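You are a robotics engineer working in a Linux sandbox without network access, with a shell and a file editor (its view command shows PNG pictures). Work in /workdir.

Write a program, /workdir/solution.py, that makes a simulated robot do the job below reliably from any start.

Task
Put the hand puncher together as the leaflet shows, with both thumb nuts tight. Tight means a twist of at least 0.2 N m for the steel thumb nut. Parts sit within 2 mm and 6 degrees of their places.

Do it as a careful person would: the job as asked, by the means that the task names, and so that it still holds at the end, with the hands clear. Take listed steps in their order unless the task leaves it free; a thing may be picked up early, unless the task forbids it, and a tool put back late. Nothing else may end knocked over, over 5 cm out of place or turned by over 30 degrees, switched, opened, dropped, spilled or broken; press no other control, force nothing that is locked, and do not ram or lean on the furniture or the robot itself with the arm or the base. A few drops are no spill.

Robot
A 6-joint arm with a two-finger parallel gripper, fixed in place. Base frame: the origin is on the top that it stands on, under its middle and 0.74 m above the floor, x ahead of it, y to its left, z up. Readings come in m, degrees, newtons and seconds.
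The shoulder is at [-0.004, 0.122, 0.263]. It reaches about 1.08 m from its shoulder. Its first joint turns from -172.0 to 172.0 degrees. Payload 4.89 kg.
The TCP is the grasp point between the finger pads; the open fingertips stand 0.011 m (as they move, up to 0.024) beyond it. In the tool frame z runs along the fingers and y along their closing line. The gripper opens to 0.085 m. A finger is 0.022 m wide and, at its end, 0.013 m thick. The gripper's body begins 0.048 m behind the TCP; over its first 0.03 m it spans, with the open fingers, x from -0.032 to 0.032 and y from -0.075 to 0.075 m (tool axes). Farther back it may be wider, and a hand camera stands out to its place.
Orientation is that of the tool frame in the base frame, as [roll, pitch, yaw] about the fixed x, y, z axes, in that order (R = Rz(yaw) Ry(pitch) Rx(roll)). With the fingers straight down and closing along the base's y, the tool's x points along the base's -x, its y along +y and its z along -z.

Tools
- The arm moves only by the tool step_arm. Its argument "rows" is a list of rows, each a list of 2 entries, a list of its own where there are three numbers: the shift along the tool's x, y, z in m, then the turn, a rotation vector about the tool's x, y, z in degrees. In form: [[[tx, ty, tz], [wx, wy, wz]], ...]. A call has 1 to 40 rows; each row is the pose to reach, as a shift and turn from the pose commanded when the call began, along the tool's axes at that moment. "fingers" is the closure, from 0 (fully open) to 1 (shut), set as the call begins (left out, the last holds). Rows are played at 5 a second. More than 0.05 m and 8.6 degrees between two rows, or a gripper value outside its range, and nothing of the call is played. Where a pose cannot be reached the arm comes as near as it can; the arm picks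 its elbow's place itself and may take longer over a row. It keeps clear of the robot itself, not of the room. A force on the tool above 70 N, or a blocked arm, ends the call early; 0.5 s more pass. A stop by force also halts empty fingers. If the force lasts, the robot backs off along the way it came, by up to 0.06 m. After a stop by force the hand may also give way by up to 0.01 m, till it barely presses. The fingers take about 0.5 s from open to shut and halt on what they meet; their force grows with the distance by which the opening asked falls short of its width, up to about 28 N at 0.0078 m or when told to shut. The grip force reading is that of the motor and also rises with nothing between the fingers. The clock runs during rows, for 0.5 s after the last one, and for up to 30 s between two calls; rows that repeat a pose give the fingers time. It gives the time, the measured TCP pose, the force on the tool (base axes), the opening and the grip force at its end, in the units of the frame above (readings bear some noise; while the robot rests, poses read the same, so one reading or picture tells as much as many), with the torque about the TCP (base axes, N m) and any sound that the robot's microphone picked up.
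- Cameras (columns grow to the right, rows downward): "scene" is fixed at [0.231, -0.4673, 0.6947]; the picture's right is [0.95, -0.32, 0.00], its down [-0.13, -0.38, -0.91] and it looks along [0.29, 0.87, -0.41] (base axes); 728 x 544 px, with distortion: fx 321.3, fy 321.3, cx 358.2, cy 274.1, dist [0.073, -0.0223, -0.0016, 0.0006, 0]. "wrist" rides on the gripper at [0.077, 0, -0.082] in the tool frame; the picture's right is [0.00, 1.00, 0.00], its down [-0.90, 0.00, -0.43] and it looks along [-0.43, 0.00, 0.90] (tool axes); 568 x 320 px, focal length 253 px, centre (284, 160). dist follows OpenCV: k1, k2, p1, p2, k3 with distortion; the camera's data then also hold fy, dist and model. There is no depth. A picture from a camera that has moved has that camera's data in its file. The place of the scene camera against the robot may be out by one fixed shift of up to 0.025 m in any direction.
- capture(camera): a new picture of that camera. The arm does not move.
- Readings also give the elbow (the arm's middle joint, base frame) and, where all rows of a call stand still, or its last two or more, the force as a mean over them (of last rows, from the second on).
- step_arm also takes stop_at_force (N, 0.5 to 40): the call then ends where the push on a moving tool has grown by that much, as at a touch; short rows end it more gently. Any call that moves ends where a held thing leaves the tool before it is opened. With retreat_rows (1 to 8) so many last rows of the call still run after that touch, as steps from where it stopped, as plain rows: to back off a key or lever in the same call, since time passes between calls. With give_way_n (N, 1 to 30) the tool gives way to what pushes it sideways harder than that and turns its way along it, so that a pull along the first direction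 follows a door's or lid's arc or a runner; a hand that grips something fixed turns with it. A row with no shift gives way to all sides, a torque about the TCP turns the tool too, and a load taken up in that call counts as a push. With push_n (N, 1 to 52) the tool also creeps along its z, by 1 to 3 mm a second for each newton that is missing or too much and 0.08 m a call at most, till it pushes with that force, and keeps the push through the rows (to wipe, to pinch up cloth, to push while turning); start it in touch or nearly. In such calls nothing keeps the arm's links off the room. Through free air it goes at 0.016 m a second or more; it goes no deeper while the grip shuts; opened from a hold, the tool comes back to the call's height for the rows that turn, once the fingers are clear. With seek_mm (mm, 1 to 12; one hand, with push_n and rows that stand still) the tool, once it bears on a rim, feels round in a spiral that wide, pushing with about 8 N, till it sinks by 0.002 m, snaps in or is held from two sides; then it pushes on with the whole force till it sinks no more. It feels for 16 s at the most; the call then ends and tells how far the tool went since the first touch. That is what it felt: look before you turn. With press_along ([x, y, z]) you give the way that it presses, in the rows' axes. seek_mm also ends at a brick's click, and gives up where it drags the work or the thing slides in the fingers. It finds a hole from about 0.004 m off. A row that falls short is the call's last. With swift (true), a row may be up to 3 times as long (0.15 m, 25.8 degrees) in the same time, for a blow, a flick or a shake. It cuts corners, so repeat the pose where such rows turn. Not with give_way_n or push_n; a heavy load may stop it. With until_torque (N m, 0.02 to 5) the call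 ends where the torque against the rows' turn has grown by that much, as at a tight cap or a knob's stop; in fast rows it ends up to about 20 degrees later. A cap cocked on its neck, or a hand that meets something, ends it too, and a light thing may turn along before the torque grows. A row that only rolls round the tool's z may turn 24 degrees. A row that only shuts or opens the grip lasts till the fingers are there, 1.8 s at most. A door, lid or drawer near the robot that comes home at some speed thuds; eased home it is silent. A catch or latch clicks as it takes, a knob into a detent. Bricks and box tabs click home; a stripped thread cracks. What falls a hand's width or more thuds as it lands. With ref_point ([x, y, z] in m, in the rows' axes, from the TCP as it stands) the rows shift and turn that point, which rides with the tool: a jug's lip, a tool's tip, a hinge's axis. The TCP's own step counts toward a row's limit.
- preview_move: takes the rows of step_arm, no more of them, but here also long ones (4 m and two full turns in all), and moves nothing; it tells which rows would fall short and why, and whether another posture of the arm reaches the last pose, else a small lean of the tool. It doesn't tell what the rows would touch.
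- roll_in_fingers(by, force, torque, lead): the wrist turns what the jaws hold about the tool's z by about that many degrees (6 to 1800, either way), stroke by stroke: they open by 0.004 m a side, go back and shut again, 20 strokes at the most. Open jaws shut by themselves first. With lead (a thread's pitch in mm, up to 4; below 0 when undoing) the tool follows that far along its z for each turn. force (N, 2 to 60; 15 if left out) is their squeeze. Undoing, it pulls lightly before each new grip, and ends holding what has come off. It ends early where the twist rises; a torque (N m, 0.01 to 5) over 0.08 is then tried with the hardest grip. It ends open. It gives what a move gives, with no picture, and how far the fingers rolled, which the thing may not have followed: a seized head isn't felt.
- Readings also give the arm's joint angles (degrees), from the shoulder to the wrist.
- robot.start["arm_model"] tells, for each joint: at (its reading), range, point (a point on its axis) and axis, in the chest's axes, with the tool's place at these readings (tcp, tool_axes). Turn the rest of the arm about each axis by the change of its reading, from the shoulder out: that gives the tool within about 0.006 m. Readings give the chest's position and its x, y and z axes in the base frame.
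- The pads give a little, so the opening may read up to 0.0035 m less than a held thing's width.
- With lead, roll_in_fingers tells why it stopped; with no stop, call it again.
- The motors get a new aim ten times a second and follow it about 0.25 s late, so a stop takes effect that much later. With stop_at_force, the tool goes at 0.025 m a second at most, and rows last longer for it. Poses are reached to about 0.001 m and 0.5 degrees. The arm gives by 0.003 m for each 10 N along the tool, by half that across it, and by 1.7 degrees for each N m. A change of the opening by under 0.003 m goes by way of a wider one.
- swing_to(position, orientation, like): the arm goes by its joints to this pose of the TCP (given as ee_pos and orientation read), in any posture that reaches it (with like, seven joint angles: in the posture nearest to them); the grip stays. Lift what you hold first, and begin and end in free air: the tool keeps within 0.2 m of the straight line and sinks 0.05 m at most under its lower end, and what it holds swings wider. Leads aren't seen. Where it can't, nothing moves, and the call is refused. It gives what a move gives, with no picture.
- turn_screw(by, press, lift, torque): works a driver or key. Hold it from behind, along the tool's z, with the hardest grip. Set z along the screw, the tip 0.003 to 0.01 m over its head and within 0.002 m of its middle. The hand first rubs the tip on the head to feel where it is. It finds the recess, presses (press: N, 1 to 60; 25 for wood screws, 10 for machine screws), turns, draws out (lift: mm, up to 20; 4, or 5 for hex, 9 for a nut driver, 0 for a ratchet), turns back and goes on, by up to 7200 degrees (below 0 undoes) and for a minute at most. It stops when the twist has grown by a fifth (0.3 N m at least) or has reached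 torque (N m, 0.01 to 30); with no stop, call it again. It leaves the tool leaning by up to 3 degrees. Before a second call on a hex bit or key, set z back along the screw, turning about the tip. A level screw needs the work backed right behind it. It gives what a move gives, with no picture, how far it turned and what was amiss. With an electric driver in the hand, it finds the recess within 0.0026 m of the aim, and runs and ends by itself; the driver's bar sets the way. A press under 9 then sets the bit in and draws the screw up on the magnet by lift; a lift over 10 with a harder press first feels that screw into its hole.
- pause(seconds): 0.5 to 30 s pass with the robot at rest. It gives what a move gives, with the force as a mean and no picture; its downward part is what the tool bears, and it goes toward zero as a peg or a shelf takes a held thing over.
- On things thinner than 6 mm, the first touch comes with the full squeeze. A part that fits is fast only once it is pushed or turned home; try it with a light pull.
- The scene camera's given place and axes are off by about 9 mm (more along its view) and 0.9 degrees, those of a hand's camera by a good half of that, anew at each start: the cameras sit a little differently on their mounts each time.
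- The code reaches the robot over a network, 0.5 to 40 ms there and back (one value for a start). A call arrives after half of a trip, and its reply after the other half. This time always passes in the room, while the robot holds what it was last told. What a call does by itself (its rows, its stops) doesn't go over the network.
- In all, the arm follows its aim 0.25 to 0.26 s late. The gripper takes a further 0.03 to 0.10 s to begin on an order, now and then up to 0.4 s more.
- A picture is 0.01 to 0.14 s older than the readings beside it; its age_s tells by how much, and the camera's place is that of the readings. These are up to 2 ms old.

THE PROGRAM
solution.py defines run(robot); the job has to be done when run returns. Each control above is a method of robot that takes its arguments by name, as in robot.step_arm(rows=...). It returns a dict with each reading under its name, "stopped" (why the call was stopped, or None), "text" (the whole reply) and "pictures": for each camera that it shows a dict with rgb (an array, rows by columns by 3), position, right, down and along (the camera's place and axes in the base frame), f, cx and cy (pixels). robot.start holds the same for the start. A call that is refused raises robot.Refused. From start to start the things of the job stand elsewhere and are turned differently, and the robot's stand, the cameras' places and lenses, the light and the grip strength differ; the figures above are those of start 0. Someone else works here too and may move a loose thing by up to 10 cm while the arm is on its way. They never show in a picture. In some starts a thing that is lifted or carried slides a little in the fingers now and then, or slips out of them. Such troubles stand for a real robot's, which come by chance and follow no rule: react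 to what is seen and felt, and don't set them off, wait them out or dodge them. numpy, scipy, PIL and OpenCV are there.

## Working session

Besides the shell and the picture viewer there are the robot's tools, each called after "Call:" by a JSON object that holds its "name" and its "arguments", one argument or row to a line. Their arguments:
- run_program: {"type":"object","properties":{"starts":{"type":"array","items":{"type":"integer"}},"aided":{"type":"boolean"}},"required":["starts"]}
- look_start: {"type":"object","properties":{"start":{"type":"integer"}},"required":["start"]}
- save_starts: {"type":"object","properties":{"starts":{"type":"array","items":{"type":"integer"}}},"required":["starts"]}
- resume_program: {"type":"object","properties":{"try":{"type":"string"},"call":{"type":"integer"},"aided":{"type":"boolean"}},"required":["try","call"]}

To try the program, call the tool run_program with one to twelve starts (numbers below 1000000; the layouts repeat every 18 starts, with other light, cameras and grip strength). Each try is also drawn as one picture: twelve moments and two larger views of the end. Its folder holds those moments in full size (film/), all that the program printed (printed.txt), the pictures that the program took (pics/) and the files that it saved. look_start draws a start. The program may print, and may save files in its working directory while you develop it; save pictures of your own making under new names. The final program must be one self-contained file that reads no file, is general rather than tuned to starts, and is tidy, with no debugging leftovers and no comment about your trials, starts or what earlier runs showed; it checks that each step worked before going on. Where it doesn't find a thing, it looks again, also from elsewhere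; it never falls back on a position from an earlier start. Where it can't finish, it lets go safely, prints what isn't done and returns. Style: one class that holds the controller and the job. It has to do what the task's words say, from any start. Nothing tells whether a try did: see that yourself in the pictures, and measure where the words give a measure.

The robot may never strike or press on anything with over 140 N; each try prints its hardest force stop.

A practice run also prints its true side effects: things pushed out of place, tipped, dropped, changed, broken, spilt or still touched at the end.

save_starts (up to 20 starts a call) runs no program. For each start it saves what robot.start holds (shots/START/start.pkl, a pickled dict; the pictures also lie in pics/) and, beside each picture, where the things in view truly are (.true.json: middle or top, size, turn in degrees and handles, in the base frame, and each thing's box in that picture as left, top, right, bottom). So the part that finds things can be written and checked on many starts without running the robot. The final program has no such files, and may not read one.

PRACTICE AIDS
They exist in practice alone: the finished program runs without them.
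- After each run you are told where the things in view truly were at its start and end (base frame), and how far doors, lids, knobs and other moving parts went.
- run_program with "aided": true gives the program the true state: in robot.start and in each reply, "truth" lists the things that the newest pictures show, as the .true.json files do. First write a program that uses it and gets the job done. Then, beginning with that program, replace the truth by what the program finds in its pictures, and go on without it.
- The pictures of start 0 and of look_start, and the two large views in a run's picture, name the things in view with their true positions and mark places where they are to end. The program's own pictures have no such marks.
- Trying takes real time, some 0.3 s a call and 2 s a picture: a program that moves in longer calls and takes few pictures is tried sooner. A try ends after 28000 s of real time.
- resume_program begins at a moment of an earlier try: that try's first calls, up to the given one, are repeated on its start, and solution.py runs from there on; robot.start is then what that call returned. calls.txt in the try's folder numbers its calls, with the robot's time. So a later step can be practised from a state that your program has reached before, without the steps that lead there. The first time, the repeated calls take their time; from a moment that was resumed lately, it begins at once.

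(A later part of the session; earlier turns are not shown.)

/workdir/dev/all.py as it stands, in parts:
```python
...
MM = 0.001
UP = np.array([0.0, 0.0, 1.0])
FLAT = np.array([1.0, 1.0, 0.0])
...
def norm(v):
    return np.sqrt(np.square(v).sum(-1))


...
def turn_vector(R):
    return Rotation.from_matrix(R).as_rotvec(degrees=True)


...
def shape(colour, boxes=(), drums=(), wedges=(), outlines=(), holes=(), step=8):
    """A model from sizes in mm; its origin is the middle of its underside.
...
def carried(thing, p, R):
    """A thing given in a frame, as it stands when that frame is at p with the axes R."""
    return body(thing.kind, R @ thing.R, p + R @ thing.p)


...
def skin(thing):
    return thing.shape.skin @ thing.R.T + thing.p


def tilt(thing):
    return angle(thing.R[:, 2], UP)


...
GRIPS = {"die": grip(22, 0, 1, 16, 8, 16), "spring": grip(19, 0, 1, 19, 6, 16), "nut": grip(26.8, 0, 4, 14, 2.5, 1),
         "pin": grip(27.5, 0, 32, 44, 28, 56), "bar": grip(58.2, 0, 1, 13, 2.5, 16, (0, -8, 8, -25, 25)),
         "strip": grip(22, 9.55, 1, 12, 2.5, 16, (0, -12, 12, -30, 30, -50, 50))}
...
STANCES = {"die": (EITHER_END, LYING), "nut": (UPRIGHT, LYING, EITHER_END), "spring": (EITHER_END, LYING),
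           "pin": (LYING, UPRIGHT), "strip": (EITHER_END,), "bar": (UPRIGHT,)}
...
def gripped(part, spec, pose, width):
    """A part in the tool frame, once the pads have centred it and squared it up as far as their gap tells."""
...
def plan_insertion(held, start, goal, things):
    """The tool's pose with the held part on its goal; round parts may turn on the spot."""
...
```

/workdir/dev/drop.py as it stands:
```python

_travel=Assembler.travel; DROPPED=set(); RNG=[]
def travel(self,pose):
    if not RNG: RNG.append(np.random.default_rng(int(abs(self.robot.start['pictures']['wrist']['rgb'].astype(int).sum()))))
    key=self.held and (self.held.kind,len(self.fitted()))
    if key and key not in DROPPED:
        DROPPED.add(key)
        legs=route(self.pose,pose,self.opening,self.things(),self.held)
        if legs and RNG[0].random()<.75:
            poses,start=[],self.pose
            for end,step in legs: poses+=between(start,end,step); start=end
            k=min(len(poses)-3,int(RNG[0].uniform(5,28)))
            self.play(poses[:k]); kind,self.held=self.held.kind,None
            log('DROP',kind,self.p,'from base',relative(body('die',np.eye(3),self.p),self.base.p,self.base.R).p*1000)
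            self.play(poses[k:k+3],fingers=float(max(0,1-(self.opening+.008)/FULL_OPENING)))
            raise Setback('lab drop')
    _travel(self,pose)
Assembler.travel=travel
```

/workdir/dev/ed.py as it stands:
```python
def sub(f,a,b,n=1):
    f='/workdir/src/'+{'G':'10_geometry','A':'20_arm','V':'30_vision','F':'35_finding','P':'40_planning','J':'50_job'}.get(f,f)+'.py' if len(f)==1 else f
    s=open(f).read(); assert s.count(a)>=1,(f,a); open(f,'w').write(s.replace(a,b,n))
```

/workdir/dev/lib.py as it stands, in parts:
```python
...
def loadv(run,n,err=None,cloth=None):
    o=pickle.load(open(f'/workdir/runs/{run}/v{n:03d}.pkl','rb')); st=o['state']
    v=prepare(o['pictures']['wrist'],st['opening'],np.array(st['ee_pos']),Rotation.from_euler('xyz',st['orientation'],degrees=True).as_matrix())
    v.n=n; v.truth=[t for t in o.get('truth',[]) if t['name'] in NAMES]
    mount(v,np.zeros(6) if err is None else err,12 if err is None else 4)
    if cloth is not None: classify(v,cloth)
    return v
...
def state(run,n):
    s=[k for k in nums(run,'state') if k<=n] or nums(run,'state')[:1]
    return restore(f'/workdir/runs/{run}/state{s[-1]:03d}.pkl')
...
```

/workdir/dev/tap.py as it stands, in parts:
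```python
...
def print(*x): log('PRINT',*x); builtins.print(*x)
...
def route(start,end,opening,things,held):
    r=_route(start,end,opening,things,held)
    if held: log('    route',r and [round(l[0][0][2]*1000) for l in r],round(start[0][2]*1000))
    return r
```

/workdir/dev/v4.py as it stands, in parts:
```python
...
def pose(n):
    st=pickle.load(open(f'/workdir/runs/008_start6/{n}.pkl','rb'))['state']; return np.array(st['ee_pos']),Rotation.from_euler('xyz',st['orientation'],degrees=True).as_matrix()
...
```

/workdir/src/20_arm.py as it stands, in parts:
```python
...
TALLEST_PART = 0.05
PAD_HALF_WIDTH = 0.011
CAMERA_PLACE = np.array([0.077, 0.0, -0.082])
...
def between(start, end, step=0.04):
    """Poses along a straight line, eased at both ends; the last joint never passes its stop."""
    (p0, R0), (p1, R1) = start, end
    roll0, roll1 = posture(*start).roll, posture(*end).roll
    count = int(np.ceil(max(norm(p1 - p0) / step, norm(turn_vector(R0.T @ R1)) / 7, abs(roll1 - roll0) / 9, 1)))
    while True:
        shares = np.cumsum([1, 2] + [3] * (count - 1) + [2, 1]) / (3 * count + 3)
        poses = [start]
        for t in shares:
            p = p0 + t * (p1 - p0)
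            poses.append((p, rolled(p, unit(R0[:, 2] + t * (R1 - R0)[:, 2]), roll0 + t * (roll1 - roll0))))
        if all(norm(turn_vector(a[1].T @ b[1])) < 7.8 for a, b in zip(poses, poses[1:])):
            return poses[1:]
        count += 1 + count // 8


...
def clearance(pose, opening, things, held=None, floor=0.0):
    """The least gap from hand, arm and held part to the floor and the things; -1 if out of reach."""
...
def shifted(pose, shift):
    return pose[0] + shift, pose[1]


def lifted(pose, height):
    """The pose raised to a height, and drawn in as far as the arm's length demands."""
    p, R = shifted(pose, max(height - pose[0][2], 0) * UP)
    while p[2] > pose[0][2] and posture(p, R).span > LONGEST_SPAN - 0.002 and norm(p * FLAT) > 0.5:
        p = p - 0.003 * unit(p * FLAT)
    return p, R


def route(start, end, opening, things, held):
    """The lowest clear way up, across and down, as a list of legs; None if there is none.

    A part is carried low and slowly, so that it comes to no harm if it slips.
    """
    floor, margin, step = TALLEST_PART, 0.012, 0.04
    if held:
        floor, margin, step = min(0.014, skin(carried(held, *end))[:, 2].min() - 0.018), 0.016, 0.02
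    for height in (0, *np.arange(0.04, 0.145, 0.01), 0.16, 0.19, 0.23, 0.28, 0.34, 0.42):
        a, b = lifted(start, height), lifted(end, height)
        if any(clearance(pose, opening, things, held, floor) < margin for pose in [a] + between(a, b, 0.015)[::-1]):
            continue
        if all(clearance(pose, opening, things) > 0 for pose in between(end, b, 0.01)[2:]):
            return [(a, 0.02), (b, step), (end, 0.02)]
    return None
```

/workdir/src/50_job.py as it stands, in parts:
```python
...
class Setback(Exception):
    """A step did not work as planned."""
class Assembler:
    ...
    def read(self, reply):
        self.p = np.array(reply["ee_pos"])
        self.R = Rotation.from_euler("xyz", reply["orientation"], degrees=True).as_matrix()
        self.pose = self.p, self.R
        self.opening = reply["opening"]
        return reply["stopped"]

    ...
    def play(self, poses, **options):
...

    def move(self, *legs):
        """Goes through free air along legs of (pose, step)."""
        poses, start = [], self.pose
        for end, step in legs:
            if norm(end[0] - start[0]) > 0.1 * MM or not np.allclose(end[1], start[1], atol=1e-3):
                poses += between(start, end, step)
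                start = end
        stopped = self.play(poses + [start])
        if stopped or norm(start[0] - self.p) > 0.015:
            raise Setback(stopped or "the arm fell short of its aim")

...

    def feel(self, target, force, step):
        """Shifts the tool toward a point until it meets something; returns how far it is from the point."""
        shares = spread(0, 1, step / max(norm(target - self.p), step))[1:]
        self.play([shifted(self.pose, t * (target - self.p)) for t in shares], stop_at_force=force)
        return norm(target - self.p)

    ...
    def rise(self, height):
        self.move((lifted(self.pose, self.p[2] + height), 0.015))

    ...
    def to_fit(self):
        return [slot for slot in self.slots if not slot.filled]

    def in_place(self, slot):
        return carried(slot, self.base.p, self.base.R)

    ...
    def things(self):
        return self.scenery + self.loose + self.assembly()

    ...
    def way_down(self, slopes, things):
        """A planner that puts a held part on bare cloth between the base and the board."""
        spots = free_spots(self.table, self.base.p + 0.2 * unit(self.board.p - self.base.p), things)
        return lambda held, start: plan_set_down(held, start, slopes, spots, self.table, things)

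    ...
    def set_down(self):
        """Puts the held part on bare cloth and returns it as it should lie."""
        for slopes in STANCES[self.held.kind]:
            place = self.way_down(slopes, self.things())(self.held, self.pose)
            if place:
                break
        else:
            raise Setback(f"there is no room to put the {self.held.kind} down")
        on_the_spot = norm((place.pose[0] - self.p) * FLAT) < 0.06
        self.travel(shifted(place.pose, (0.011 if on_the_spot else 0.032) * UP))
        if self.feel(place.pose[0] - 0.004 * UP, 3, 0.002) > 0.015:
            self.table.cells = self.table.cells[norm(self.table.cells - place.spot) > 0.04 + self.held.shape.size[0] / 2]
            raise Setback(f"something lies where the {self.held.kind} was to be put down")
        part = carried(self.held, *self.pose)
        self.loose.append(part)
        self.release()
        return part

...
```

Call:
{"name": "run_program", "arguments": {
  "starts": [98,99,100,101,102,103],
  "aided": true
}}

```text
start 98: the program ran to its end; ended at 3436 s after 1673 calls; force stops 0; side effects: hp pin0 on the floor; picture: runs/027_start98/film.png
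truly, at the start (base frame, m): hand punch base middle [0.559, 0.039, 0.027], turned -179.0 degrees; stop strip middle [0.93, 0.017, 0.016], turned 180.0 degrees; guide bar middle [0.93, -0.061, 0.016], turned 180.0 degrees; punch die middle [0.815, -0.129, 0.009], turned -104.0 degrees; rubber spring middle [0.663, -0.073, 0.01], turned -152.0 degrees; punch pin middle [0.704, -0.145, 0.024], turned 72.0 degrees; punch die middle [1.063, -0.02, 0.009], turned 4.0 degrees; rubber spring middle [0.675, 0.122, 0.01], turned -78.0 degrees; punch pin middle [0.939, 0.105, 0.033], turned 131.0 degrees; steel thumb nut middle [0.535, -0.055, 0.008], turned -6.0 degrees; steel thumb nut middle [0.716, -0.092, 0.008], turned -46.0 degrees
truly, at the end (base frame, m): hand punch base middle [0.557, 0.04, 0.027], turned 180.0 degrees; stop strip middle [0.557, 0.028, 0.024], turned 180.0 degrees; guide bar middle [0.556, 0.037, 0.038], turned 179.0 degrees; rubber spring middle [0.523, 0.056, 0.052], turned -136.0 degrees; rubber spring middle [0.59, 0.055, 0.052], turned -74.0 degrees; punch pin middle [0.59, 0.055, 0.056], turned -179.0 degrees; steel thumb nut middle [0.635, 0.018, 0.052], turned -25.0 degrees; steel thumb nut middle [0.479, 0.019, 0.052], turned 89.0 degrees
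truly, parts that move: plate cleaner flip lid turns from 0 (shut) to 140 (open) degrees: 125 at the start, 125 to 125 on the way, 125 at the end
Setback: lab drop.
Setback: there is no clear way for the arm.
Setback: the strip is not between the fingers.
Setback: lab drop.
Setback: lab drop.
Setback: lab drop.
Setback: lab drop.
Setback: the nut is no longer in the fingers.
Setback: the nut is no longer in the fingers.
Setback: lab drop.
Setback: lab drop.
Setback: lab drop.
Setback: the pin is no longer in the fingers.
Setback: no loose pin was found.
Setback: no loose pin was found.
Setback: no loose pin was found.
Setback: no loose pin was found.
Setback: no loose pin was found.
Setback: no loose pin was found.
Setback: no loose pin was found.
Not done: fit a pin.

start 99: the program ran to its end; ended at 2242 s after 1004 calls; force stops 0; side effects: none; picture: runs/027_start99/film.png
truly, at the start (base frame, m): hand punch base middle [0.526, -0.163, 0.027], turned 106.0 degrees; stop strip middle [0.811, -0.504, 0.016], turned 135.0 degrees; guide bar middle [0.729, -0.594, 0.014], turned -42.0 degrees; punch die middle [0.879, -0.626, 0.009], turned -162.0 degrees; rubber spring middle [0.589, -0.326, 0.01], turned -49.0 degrees; punch pin middle [0.585, -0.499, 0.024], turned 5.0 degrees; punch die middle [0.938, -0.563, 0.011], turned -139.0 degrees; rubber spring middle [0.643, -0.38, 0.01], turned 112.0 degrees; punch pin middle [0.487, -0.299, 0.024], turned -31.0 degrees; steel thumb nut middle [0.745, -0.284, 0.008], turned -43.0 degrees; steel thumb nut middle [0.416, -0.369, 0.008], turned 9.0 degrees
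truly, at the end (base frame, m): hand punch base middle [0.524, -0.163, 0.027], turned 106.0 degrees; stop strip middle [0.512, -0.167, 0.025], turned 106.0 degrees; guide bar middle [0.521, -0.164, 0.038], turned 106.0 degrees; rubber spring middle [0.548, -0.191, 0.052], turned -54.0 degrees; punch pin middle [0.529, -0.127, 0.056], turned -116.0 degrees; rubber spring middle [0.529, -0.126, 0.052], turned 121.0 degrees; punch pin middle [0.547, -0.192, 0.056], turned -29.0 degrees; steel thumb nut middle [0.481, -0.094, 0.052], turned -126.0 degrees; steel thumb nut middle [0.525, -0.244, 0.052], turned 36.0 degrees
Setback: lab drop.
Setback: lab drop.
Setback: lab drop.
Setback: the fingers did not close on the bar.
Setback: there is no clear way for the arm.
Setback: the nut is not where it was.
Setback: lab drop.
Setback: lab drop.
Setback: lab drop.
Setback: lab drop.
The hand puncher is assembled and both nuts are tight.

start 100: the program ran to its end; ended at 2183 s after 957 calls; force stops 0; side effects: none; picture: runs/027_start100/film.png
truly, at the start (base frame, m): hand punch base middle [0.317, -0.317, 0.027], turned 157.0 degrees; stop strip middle [0.674, -0.615, 0.016], turned 136.0 degrees; guide bar middle [0.589, -0.719, 0.013], turned -55.0 degrees; punch die middle [0.66, -0.538, 0.018], turned -36.0 degrees; rubber spring middle [0.741, -0.608, 0.019], turned -41.0 degrees; punch pin middle [0.47, -0.651, 0.024], turned -24.0 degrees; punch die middle [0.646, -0.474, 0.018], turned -159.0 degrees; rubber spring middle [0.691, -0.696, 0.019], turned 102.0 degrees; punch pin middle [0.726, -0.544, 0.033], turned -178.0 degrees; steel thumb nut middle [0.763, -0.764, 0.008], turned -103.0 degrees; steel thumb nut middle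 [0.413, -0.442, 0.008], turned -99.0 degrees; punch parts board middle [0.64, -0.593, 0.021], turned 136.0 degrees; plate cleaner cap middle [0.057, -0.721, 0.231], turned 150.0 degrees
truly, at the end (base frame, m): hand punch base middle [0.317, -0.316, 0.027], turned 157.0 degrees; stop strip middle [0.311, -0.327, 0.024], turned 157.0 degrees; guide bar middle [0.315, -0.319, 0.038], turned 157.0 degrees; rubber spring middle [0.353, -0.314, 0.052], turned -65.0 degrees; punch pin middle [0.353, -0.315, 0.056], turned 84.0 degrees; rubber spring middle [0.291, -0.288, 0.052], turned 160.0 degrees; punch pin middle [0.291, -0.288, 0.056], turned 160.0 degrees; steel thumb nut middle [0.237, -0.306, 0.052], turned -120.0 degrees; steel thumb nut middle [0.38, -0.366, 0.052], turned -119.0 degrees; plate cleaner cap middle [0.057, -0.721, 0.231], turned 150.0 degrees
Setback: lab drop.
Setback: the die is no longer in the fingers.
Setback: lab drop.
Setback: lab drop.
Setback: lab drop.
Setback: lab drop.
Setback: lab drop.
Setback: the pin is no longer in the fingers.
The hand puncher is assembled and both nuts are tight.

start 101: the program ran to its end; ended at 2121 s after 942 calls; force stops 0; side effects: none; picture: runs/027_start101/film.png
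truly, at the start (base frame, m): hand punch base middle [0.425, -0.266, 0.027], turned 121.0 degrees; stop strip middle [0.753, -0.563, 0.016], turned -51.0 degrees; guide bar middle [0.685, -0.63, 0.016], turned 135.0 degrees; punch die middle [0.699, -0.442, 0.018], turned -55.0 degrees; rubber spring middle [0.566, -0.612, 0.01], turned -134.0 degrees; punch pin middle [0.625, -0.676, 0.024], turned -115.0 degrees; punch die middle [0.518, -0.524, 0.012], turned -135.0 degrees; rubber spring middle [0.575, -0.43, 0.01], turned -11.0 degrees; punch pin middle [0.465, -0.457, 0.024], turned -105.0 degrees; steel thumb nut middle [0.835, -0.688, 0.008], turned 153.0 degrees; steel thumb nut middle [0.902, -0.601, 0.008], turned -96.0 degrees; plate cleaner cap middle [0.127, -0.651, 0.231], turned 150.0 degrees; plate cleaner flip lid middle [0.112, -0.676, 0.254], turned to 125.0 degrees (shut 0.0, open 140.0); plate cleaner bottle middle [0.127, -0.651, 0.119], turned 150.0 degrees; large printing plate middle [0.013, -0.376, 0.0], turned 135.0 degrees
truly, at the end (base frame, m): hand punch base middle [0.424, -0.264, 0.027], turned 121.0 degrees; stop strip middle [0.414, -0.271, 0.024], turned 121.0 degrees; guide bar middle [0.421, -0.265, 0.038], turned 121.0 degrees; rubber spring middle [0.419, -0.227, 0.052], turned -137.0 degrees; punch pin middle [0.419, -0.227, 0.056], turned 61.0 degrees; rubber spring middle [0.454, -0.284, 0.052], turned -10.0 degrees; punch pin middle [0.454, -0.285, 0.056], turned -103.0 degrees; steel thumb nut middle [0.365, -0.208, 0.052], turned -46.0 degrees; steel thumb nut middle [0.445, -0.343, 0.052], turned -154.0 degrees
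truly, parts that move: plate cleaner flip lid turns from 0 (shut) to 140 (open) degrees: 125 at the start, 125 to 125 on the way, 125 at the end
Setback: the die is no longer in the fingers.
Setback: lab drop.
Setback: lab drop.
Setback: the nut is no longer in the fingers.
Setback: the nut is no longer in the fingers.
Setback: the nut is no longer in the fingers.
Setback: lab drop.
Setback: lab drop.
The hand puncher is assembled and both nuts are tight.

start 102: the program ran to its end; ended at 2278 s after 1044 calls; force stops 0; side effects: hp nut1 on the floor; picture: runs/027_start102/film.png
truly, at the start (base frame, m): hand punch base middle [0.492, -0.282, 0.027], turned -92.0 degrees; stop strip middle [0.741, -0.575, 0.016], turned 135.0 degrees; guide bar middle [0.685, -0.63, 0.016], turned 135.0 degrees; punch die middle [0.813, -0.719, 0.009], turned -87.0 degrees; rubber spring middle [0.653, -0.327, 0.01], turned -23.0 degrees; punch pin middle [0.611, -0.397, 0.024], turned 120.0 degrees; punch die middle [0.899, -0.598, 0.009], turned -25.0 degrees; rubber spring middle [0.495, -0.509, 0.01], turned 25.0 degrees; punch pin middle [0.55, -0.455, 0.024], turned -43.0 degrees; steel thumb nut middle [0.388, -0.424, 0.008], turned -33.0 degrees; steel thumb nut middle [0.509, -0.613, 0.008], turned 119.0 degrees; plate cleaner cap middle [0.127, -0.651, 0.231], turned 150.0 degrees; plate cleaner flip lid middle [0.112, -0.676, 0.254], turned to 125.0 degrees (shut 0.0, open 140.0); plate cleaner bottle middle [0.127, -0.651, 0.119], turned 150.0 degrees; large printing plate middle [0.013, -0.376, 0.0], turned 135.0 degrees
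truly, at the end (base frame, m): hand punch base middle [0.491, -0.282, 0.027], turned -91.0 degrees; stop strip middle [0.503, -0.282, 0.025], turned -91.0 degrees; guide bar middle [0.495, -0.283, 0.038], turned -91.0 degrees; rubber spring middle [0.653, -0.327, 0.01], turned -23.0 degrees; punch pin middle [0.611, -0.397, 0.024], turned 120.0 degrees; punch die middle [0.477, -0.248, 0.02], turned -31.0 degrees; rubber spring middle [0.488, -0.501, 0.01], turned 20.0 degrees; punch pin middle [0.401, -0.481, 0.014], turned -159.0 degrees; steel thumb nut middle [0.515, -0.205, 0.053], turned 34.0 degrees; steel thumb nut middle [1.235, 0.444, -0.726], turned 50.0 degrees; plate cleaner cap middle [0.127, -0.651, 0.231], turned 150.0 degrees; plate cleaner flip lid middle [0.112, -0.676, 0.254], turned to 125.0 degrees (shut 0.0, open 140.0)
truly, parts that move: plate cleaner flip lid turns from 0 (shut) to 140 (open) degrees: 125 at the start, 125 to 125 on the way, 125 at the end
Setback: lab drop.
Setback: lab drop.
Setback: the die is no longer in the fingers.
Setback: lab drop.
Setback: lab drop.
Setback: the nut is not where it was.
Setback: lab drop.
Setback: the nut is no longer in the fingers.
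Setback: the nut is not where it was.
Setback: the nut is not where it was.
Setback: the nut is not where it was.
Setback: the nut is not where it was.
Setback: the nut is not where it was.
Not done: fit a nut, fit a spring, fit a spring, fit a pin, fit a pin, tighten a nut, tighten a nut.

start 103: the program ran to its end; ended at 2283 s after 986 calls; force stops 0; side effects: none; picture: runs/027_start103/film.png
truly, at the start (base frame, m): hand punch base middle [0.478, 0.027, 0.027], turned 42.0 degrees; stop strip middle [0.931, 0.038, 0.016], turned 178.0 degrees; guide bar middle [0.951, -0.036, 0.016], turned 1.0 degrees; punch die middle [0.847, -0.147, 0.009], turned 61.0 degrees; rubber spring middle [0.638, -0.143, 0.01], turned -33.0 degrees; punch pin middle [0.974, 0.109, 0.033], turned -98.0 degrees; punch die middle [1.103, 0.116, 0.009], turned 126.0 degrees; rubber spring middle [0.705, -0.091, 0.01], turned -36.0 degrees; punch pin middle [0.761, 0.119, 0.033], turned -27.0 degrees; steel thumb nut middle [0.676, -0.003, 0.008], turned 9.0 degrees; steel thumb nut middle [0.647, 0.11, 0.008], turned -179.0 degrees
truly, at the end (base frame, m): hand punch base middle [0.475, 0.029, 0.027], turned 42.0 degrees; stop strip middle [0.466, 0.037, 0.025], turned 42.0 degrees; guide bar middle [0.473, 0.031, 0.038], turned 43.0 degrees; rubber spring middle [0.461, -0.005, 0.052], turned -35.0 degrees; punch pin middle [0.51, 0.04, 0.056], turned -143.0 degrees; rubber spring middle [0.511, 0.041, 0.052], turned 172.0 degrees; punch pin middle [0.461, -0.005, 0.056], turned -85.0 degrees; steel thumb nut middle [0.518, 0.098, 0.052], turned -7.0 degrees; steel thumb nut middle [0.402, -0.007, 0.052], turned 65.0 degrees
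truly, parts that move: plate cleaner flip lid turns from 0 (shut) to 140 (open) degrees: 125 at the start, 125 to 125 on the way, 125 at the end
Setback: lab drop.
Setback: lab drop.
Setback: the nut is no longer in the fingers.
Setback: lab drop.
Setback: lab drop.
Setback: the spring is no longer in the fingers.
Setback: lab drop.
Setback: lab drop.
The hand puncher is assembled and both nuts are tight.
```

```bash
cd /workdir; grep -B9 -A2 "pin is no longer" runs/027_start98/log.txt | grep -v "overview\|locate_base\|seated" | cut -c1-190; echo; grep -B9 -A2 "nut is no longer" runs/027_start102/log.txt | grep -v "overview\|locate_base\|seated" | cut -c1-190; grep -h "SOUND" runs/027*/log.txt | cut -c1-150
```

```text
#1068 2408s survey board 0.91 t0/0 d[-0.2 0.1 -0.3] y0.0, leaflet 0.81 t0/0 d[1.5 -2.5 -0.5] y0.0, pin 0.67 t0/0 d[-0.2 0.9 0.3] cpu44
#1072 2429s inspect pin 0.80 t0/0 d[-0.1 1.1 0.3] r0.94 cpu2
#1072 2429s choose_grasp direct True lean 0 slant 0 open 42 cost 0.01 cpu0
#1080 2442s see_held [-0.65  0.06  0.62] [-0.06 -0.89 -0.  ] model: pin t0/1 d[-0.4 0.6 0.3] open 27.8 cpu0
#1080 2442s pick support 0.71 open 27.8 cpu0
#1080 2442s     route [120, 132, 132] 63
#1081 2447s     step_arm  stopped in row 24: the held thing left the tool; the commanded pose is  [0.  0.3 1. ]
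#1081 2447s PRINT Setback: the pin is no longer in the fingers.

#670 1541s survey board 0.86 t0/0 d[-0.1 0.7 -0.4] y0.0, leaflet 0.87 t0/0 d[-0.0 -3.1 -0.5] y-0.3, spring 0.88 t0/0 d[-0.1 -0.3 -0.0], pin 0.83 t0/0 d[-0.2 -0.3 0.3], spring 0.83 t0/0 d[0.1
#674 1578s inspect nut 0.61 t92/90 d[-1.5 0.3 0.0] r0.72 cpu1
#674 1578s choose_grasp direct False lean 23 slant 75 open 41 cost 5.93 cpu1
#683 1598s see_held [-0.55  0.52  0.89] [0.   0.27 0.01] model: nut t92/90 d[-0.5 -0.1 0.8] open 26.5 cpu0
#683 1598s pick support 0.57 open 26.5 cpu0
#683 1598s     route [80, 80, 58] 35
#684 1601s     step_arm  stopped in row 13: the held thing left the tool; the commanded pose is  [ 1.3 -0.2  0.6]
#684 1601s PRINT Setback: the nut is no longer in the fingers.
#685 1602s     SOUND ['heard: thud, thud']
#840 1921s     SOUND ['heard: thud']
#685 1602s     SOUND ['heard: thud, thud']
#989 2277s     SOUND ['heard: thud, thud']
#901 2038s     SOUND ['heard: thud']
```

```bash
cd /workdir; cat > /tmp/e.py <<'E'
from ed import sub
import re
s=open('/workdir/src/20_arm.py').read()
s=s[:s.index('def route(')]+'''def lowered(poses, first, last, opening, things, held):
    """A clear way let down, by gentle slopes, till the held part skims over the things; its ends keep the given heights."""
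    heights = np.array([p[2] for p, _ in poses])
    for index, (p, R) in enumerate(poses):
        while clearance((np.r_[p[:2], heights[index] - 0.003], R), opening, things, held) > SKIM:
            heights[index] -= 0.003
    heights[[0, -1]] = np.maximum(heights[[0, -1]], [first, last])
    rows = np.arange(len(poses))
    heights = (heights - 0.008 * np.maximum(abs(rows - rows[:, None]) - 1, 0)).max(1)
    return [(np.r_[p[:2], height], R) for (p, R), height in zip(poses, heights)]


def route(start, end, opening, things, held):
    """The poses of the lowest clear way up, across and down; None if there is none.

    A part is carried slowly, and one that could roll away also very low, so that it comes to no harm if it slips.
    """
    floor, margin, step = (0.014, 0.016, 0.013) if held else (TALLEST_PART, 0.012, 0.04)
    for height in (0, *np.arange(0.04, 0.145, 0.01), 0.16, 0.19, 0.23, 0.28, 0.34, 0.42):
        a, b = lifted(start, height), lifted(end, height)
        if any(clearance(pose, opening, things, held, floor) < margin for pose in [a] + between(a, b, 0.015)[::-1]):
            continue
        if all(clearance(pose, opening, things) > 0 for pose in between(end, b, 0.01)[2:]):
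            across = [a] + between(a, b, step)
            if held and held.shape.round:
                across = lowered(across, start[0][2], end[0][2], opening, things, held)
            return between(start, across[0], 0.02) + across[1:] + between(across[-1], end, 0.02) + [end]
    return None
'''
open('/workdir/src/20_arm.py','w').write(s)
sub('A','''PAD_HALF_WIDTH = 0.011''','''SKIM = 0.01
PAD_HALF_WIDTH = 0.011''')
sub('A','''    roll0, roll1 = posture''','''    if norm(p1 - p0) < 0.1 * MM and np.allclose(R0, R1, atol=1e-3):
        return []
    roll0, roll1 = posture''')
s=open('/workdir/src/50_job.py').read()
a=s.index('    def move(self'); b=s.index('    def feel(self')
s=s[:a]+'''    def move(self, poses):
        """Goes through free air along the poses."""
        stopped = self.play(poses)
        if stopped or norm(poses[-1][0] - self.p) > 0.015:
            raise Setback(stopped or "the arm fell short of its aim")

    def go_straight(self, pose, step):
        self.move(between(self.pose, pose, step) + [pose])

    def travel(self, pose):
        poses = route(self.pose, pose, self.opening, self.things(), self.held)
        if not poses:
            raise Setback("there is no clear way for the arm")
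        self.move(poses)

    def settle(self, pose):
        for _ in range(2):
            if norm(pose[0] - self.p) > 0.4 * MM or norm(turn_vector(self.R.T @ pose[1])) > 0.3:
                self.go_straight(pose, 0.003)

'''+s[b:]
open('/workdir/src/50_job.py','w').write(s)
sub('J','self.move((lifted(self.pose, self.p[2] + height), 0.015))','self.go_straight(lifted(self.pose, self.p[2] + height), 0.015)')
sub('J','''        on_the_spot = norm((place.pose[0] - self.p) * FLAT) < 0.06
        self.travel(shifted(place.pose, (0.011 if on_the_spot else 0.032) * UP))
''','''        self.travel(shifted(place.pose, (SKIM if self.held.shape.round else 0.03) * UP))
''')
sub('/workdir/dev/tap.py',"r and [round(l[0][0][2]*1000) for l in r],round(start[0][2]*1000))","r and ' '.join('%.0f'%(1000*skin(carried(held,*q))[:,2].min()) for q in r[::3]))")
sub('/workdir/dev/drop.py','''            poses,start=[],self.pose
            for end,step in legs: poses+=between(start,end,step); start=end
''','''            poses=legs
''')
E
cd dev; PYTHONPATH=. python3 /tmp/e.py; cat > t51.py <<'E'
from lib import *
import time
for run,n,m in (('027_start98',1072,1080),('027_start102',674,683),('024_start94',301,309),('024_start94',228,236),('026_start96',163,171)):
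    a=state(run,n); v=loadv(run,m,a.mount_error,a.cloth); a.pose=v.tool_p,v.tool_R; a.p,a.R=a.pose
    part=a.loose[-1]; a.loose=a.loose[:-1]; a.held=gripped(part,GRIPS[part.kind],a.pose,v.opening)
    if tilt(part)<5 and norm(part.p)<1:
        slot=a.to_fit()[0]; pl=plan_insertion(a.held,a.pose,a.in_place(slot),a.things()); end=shifted(pl.pose,max(slot.depth + 0.016, 0.07 - slot.p[2]) * UP)
    else:
        for sl in STANCES[part.kind]:
            pl=a.way_down(sl,a.things())(a.held,a.pose)
            if pl: break
        end=shifted(pl.pose,SKIM*UP)
    t=time.time(); P=route(a.pose,end,v.opening,a.things(),a.held); t=time.time()-t
    print(run,part.kind,'%.1fs'%t,' '.join('%.0f'%(1000*skin(carried(a.held,*q))[:,2].min()) for q in P))
    print('  clear',' '.join('%.0f'%(1000*clearance(q,v.opening,a.things(),a.held)) for q in P), 'maxstep %.3f'%max(norm(x[0]-y[0]) for x,y in zip(P,P[1:])))
E
python3 t51.py
```

```text
027_start98 pin 0.4s 11 15 19 21 22 22 22 22 20 21 21 22 22 22 22 20 21 21 21 22 22 22 26 34 42 50 58 58 58 58 64 72 72 78 78 78
  clear 2 6 10 12 13 13 13 13 11 12 12 12 13 13 13 11 11 12 12 13 13 13 16 27 27 32 20 13 13 13 19 12 10 17 17 17 maxstep 0.015
027_start102 nut 0.2s 5 13 25 33 37 37 31 30 30 29 29 21 23 29 29 30 30 28 29 30 25 18 12 13 14 11 12 11 11 10 10 10
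  clear 5 7 7 9 10 13 11 11 11 12 13 17 15 14 10 11 15 11 10 13 16 18 12 13 14 11 12 11 11 10 10 10 maxstep 0.014
024_start94 nut 0.2s 3 9 15 18 18 18 15 15 18 18 21 21 20 20 20 20 20 19 20 20 20 21 18 19 20 17 14 15 13 13 13 12 11 10 10
  clear 3 9 9 11 13 14 13 12 13 12 14 13 13 12 13 13 13 13 12 12 12 13 11 12 14 13 12 15 13 13 13 12 11 10 10 maxstep 0.006
024_start94 nut 0.4s 2 6 10 11 18 26 34 42 50 50 50 50 50 50 50 50 46 54 54 54 46 38 31 39 47 55 63 66 66 70 70 70
  clear 2 6 10 11 14 19 23 18 13 11 11 11 11 11 11 17 16 11 11 11 19 28 31 28 29 23 18 14 12 16 16 16 maxstep 0.014
026_start96 die 0.4s 3 6 10 12 13 21 21 21 20 20 20 20 20 20 20 24 32 32 32 32 32 32 32 32 32 32 29 37 45 53 53 53 53 50 44 36 28 20 12 12 12 12 12 11 11 10 10 10
  clear 3 6 10 12 13 18 12 11 11 11 11 11 11 11 11 15 19 13 13 13 13 13 13 13 13 15 17 21 21 15 12 12 14 11 16 21 21 20 12 12 12 12 12 11 11 10 10 10 maxstep 0.015
```

```bash
cd /workdir && ls src dev && wc -l src/* && cat dev/build.sh && dev/build.sh dev && python3 -c "import ast;ast.parse(open('solution.py').read())" && wc -l solution.py
```

```text
dev:
a.png
all.py
b.png
base.py
build.sh
c.png
cal.pkl
cal17.npy
drop.py
ed.py
exp1.py
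found0.pkl
found1.pkl
found10.pkl
found11.pkl
found14.pkl
found16.pkl
found2.pkl
found3.pkl
found4.pkl
found5.pkl
found7.pkl
found9.pkl
g.pkl
kin.py
lab.py
lab2.py
lab3.py
lab4.py
lab5.py
lay.py
leaf0.png
leaf1.png
lib.py
meas.py
nr.pkl
o1.txt
o2.txt
sc0.png
sc1.png
sc2.png
st0.pkl
st1.pkl
st10.pkl
st11.pkl
st14.pkl
st16.pkl
st2.pkl
st3.pkl
st4.pkl
st5.pkl
st7.pkl
st9.pkl
sum.py
t1.py
t10.py
t11.py
t11a.py
t12.py
t13.py
t14.py
t14b.py
t15.py
t16.py
t17.py
t18.py
t19.py
t2.py
t20.py
t21.py
t22.py
t23.py
t24.py
t25.py
t26.py
t27.py
t28.py
t29.py
t3.py
t30.py
t31.py
t32.py
t33.py
t34.py
t35.py
t36.py
t37.py
t38.py
t39.py
t4.py
t40.py
t41.py
t42.py
t43.py
t44.py
t45.py
t46.py
t47.py
t48.py
t49.py
t5.py
t50.py
t51.py
t6.py
t7.py
t8.py
t9.py
tap.py
trace.py
util.py
v1.py
v10.py
v11.py
v2.py
v3.py
v4.py
v5.py
v6.py
v7.py
v8.py
v9.py

src:
10_geometry.py
20_arm.py
30_vision.py
35_finding.py
40_planning.py
50_job.py
  247 src/10_geometry.py
  162 src/20_arm.py
  151 src/30_vision.py
  331 src/35_finding.py
  268 src/40_planning.py
  561 src/50_job.py
 1720 total
#!/bin/sh
cd /workdir
if [ "$1" = dev ]; then cat src/*.py dev/tap.py $2 > solution.py; else cat src/*.py > solution.py; fi
python3 -m py_compile solution.py && wc -l solution.py
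1792 solution.py
1792 solution.py
```

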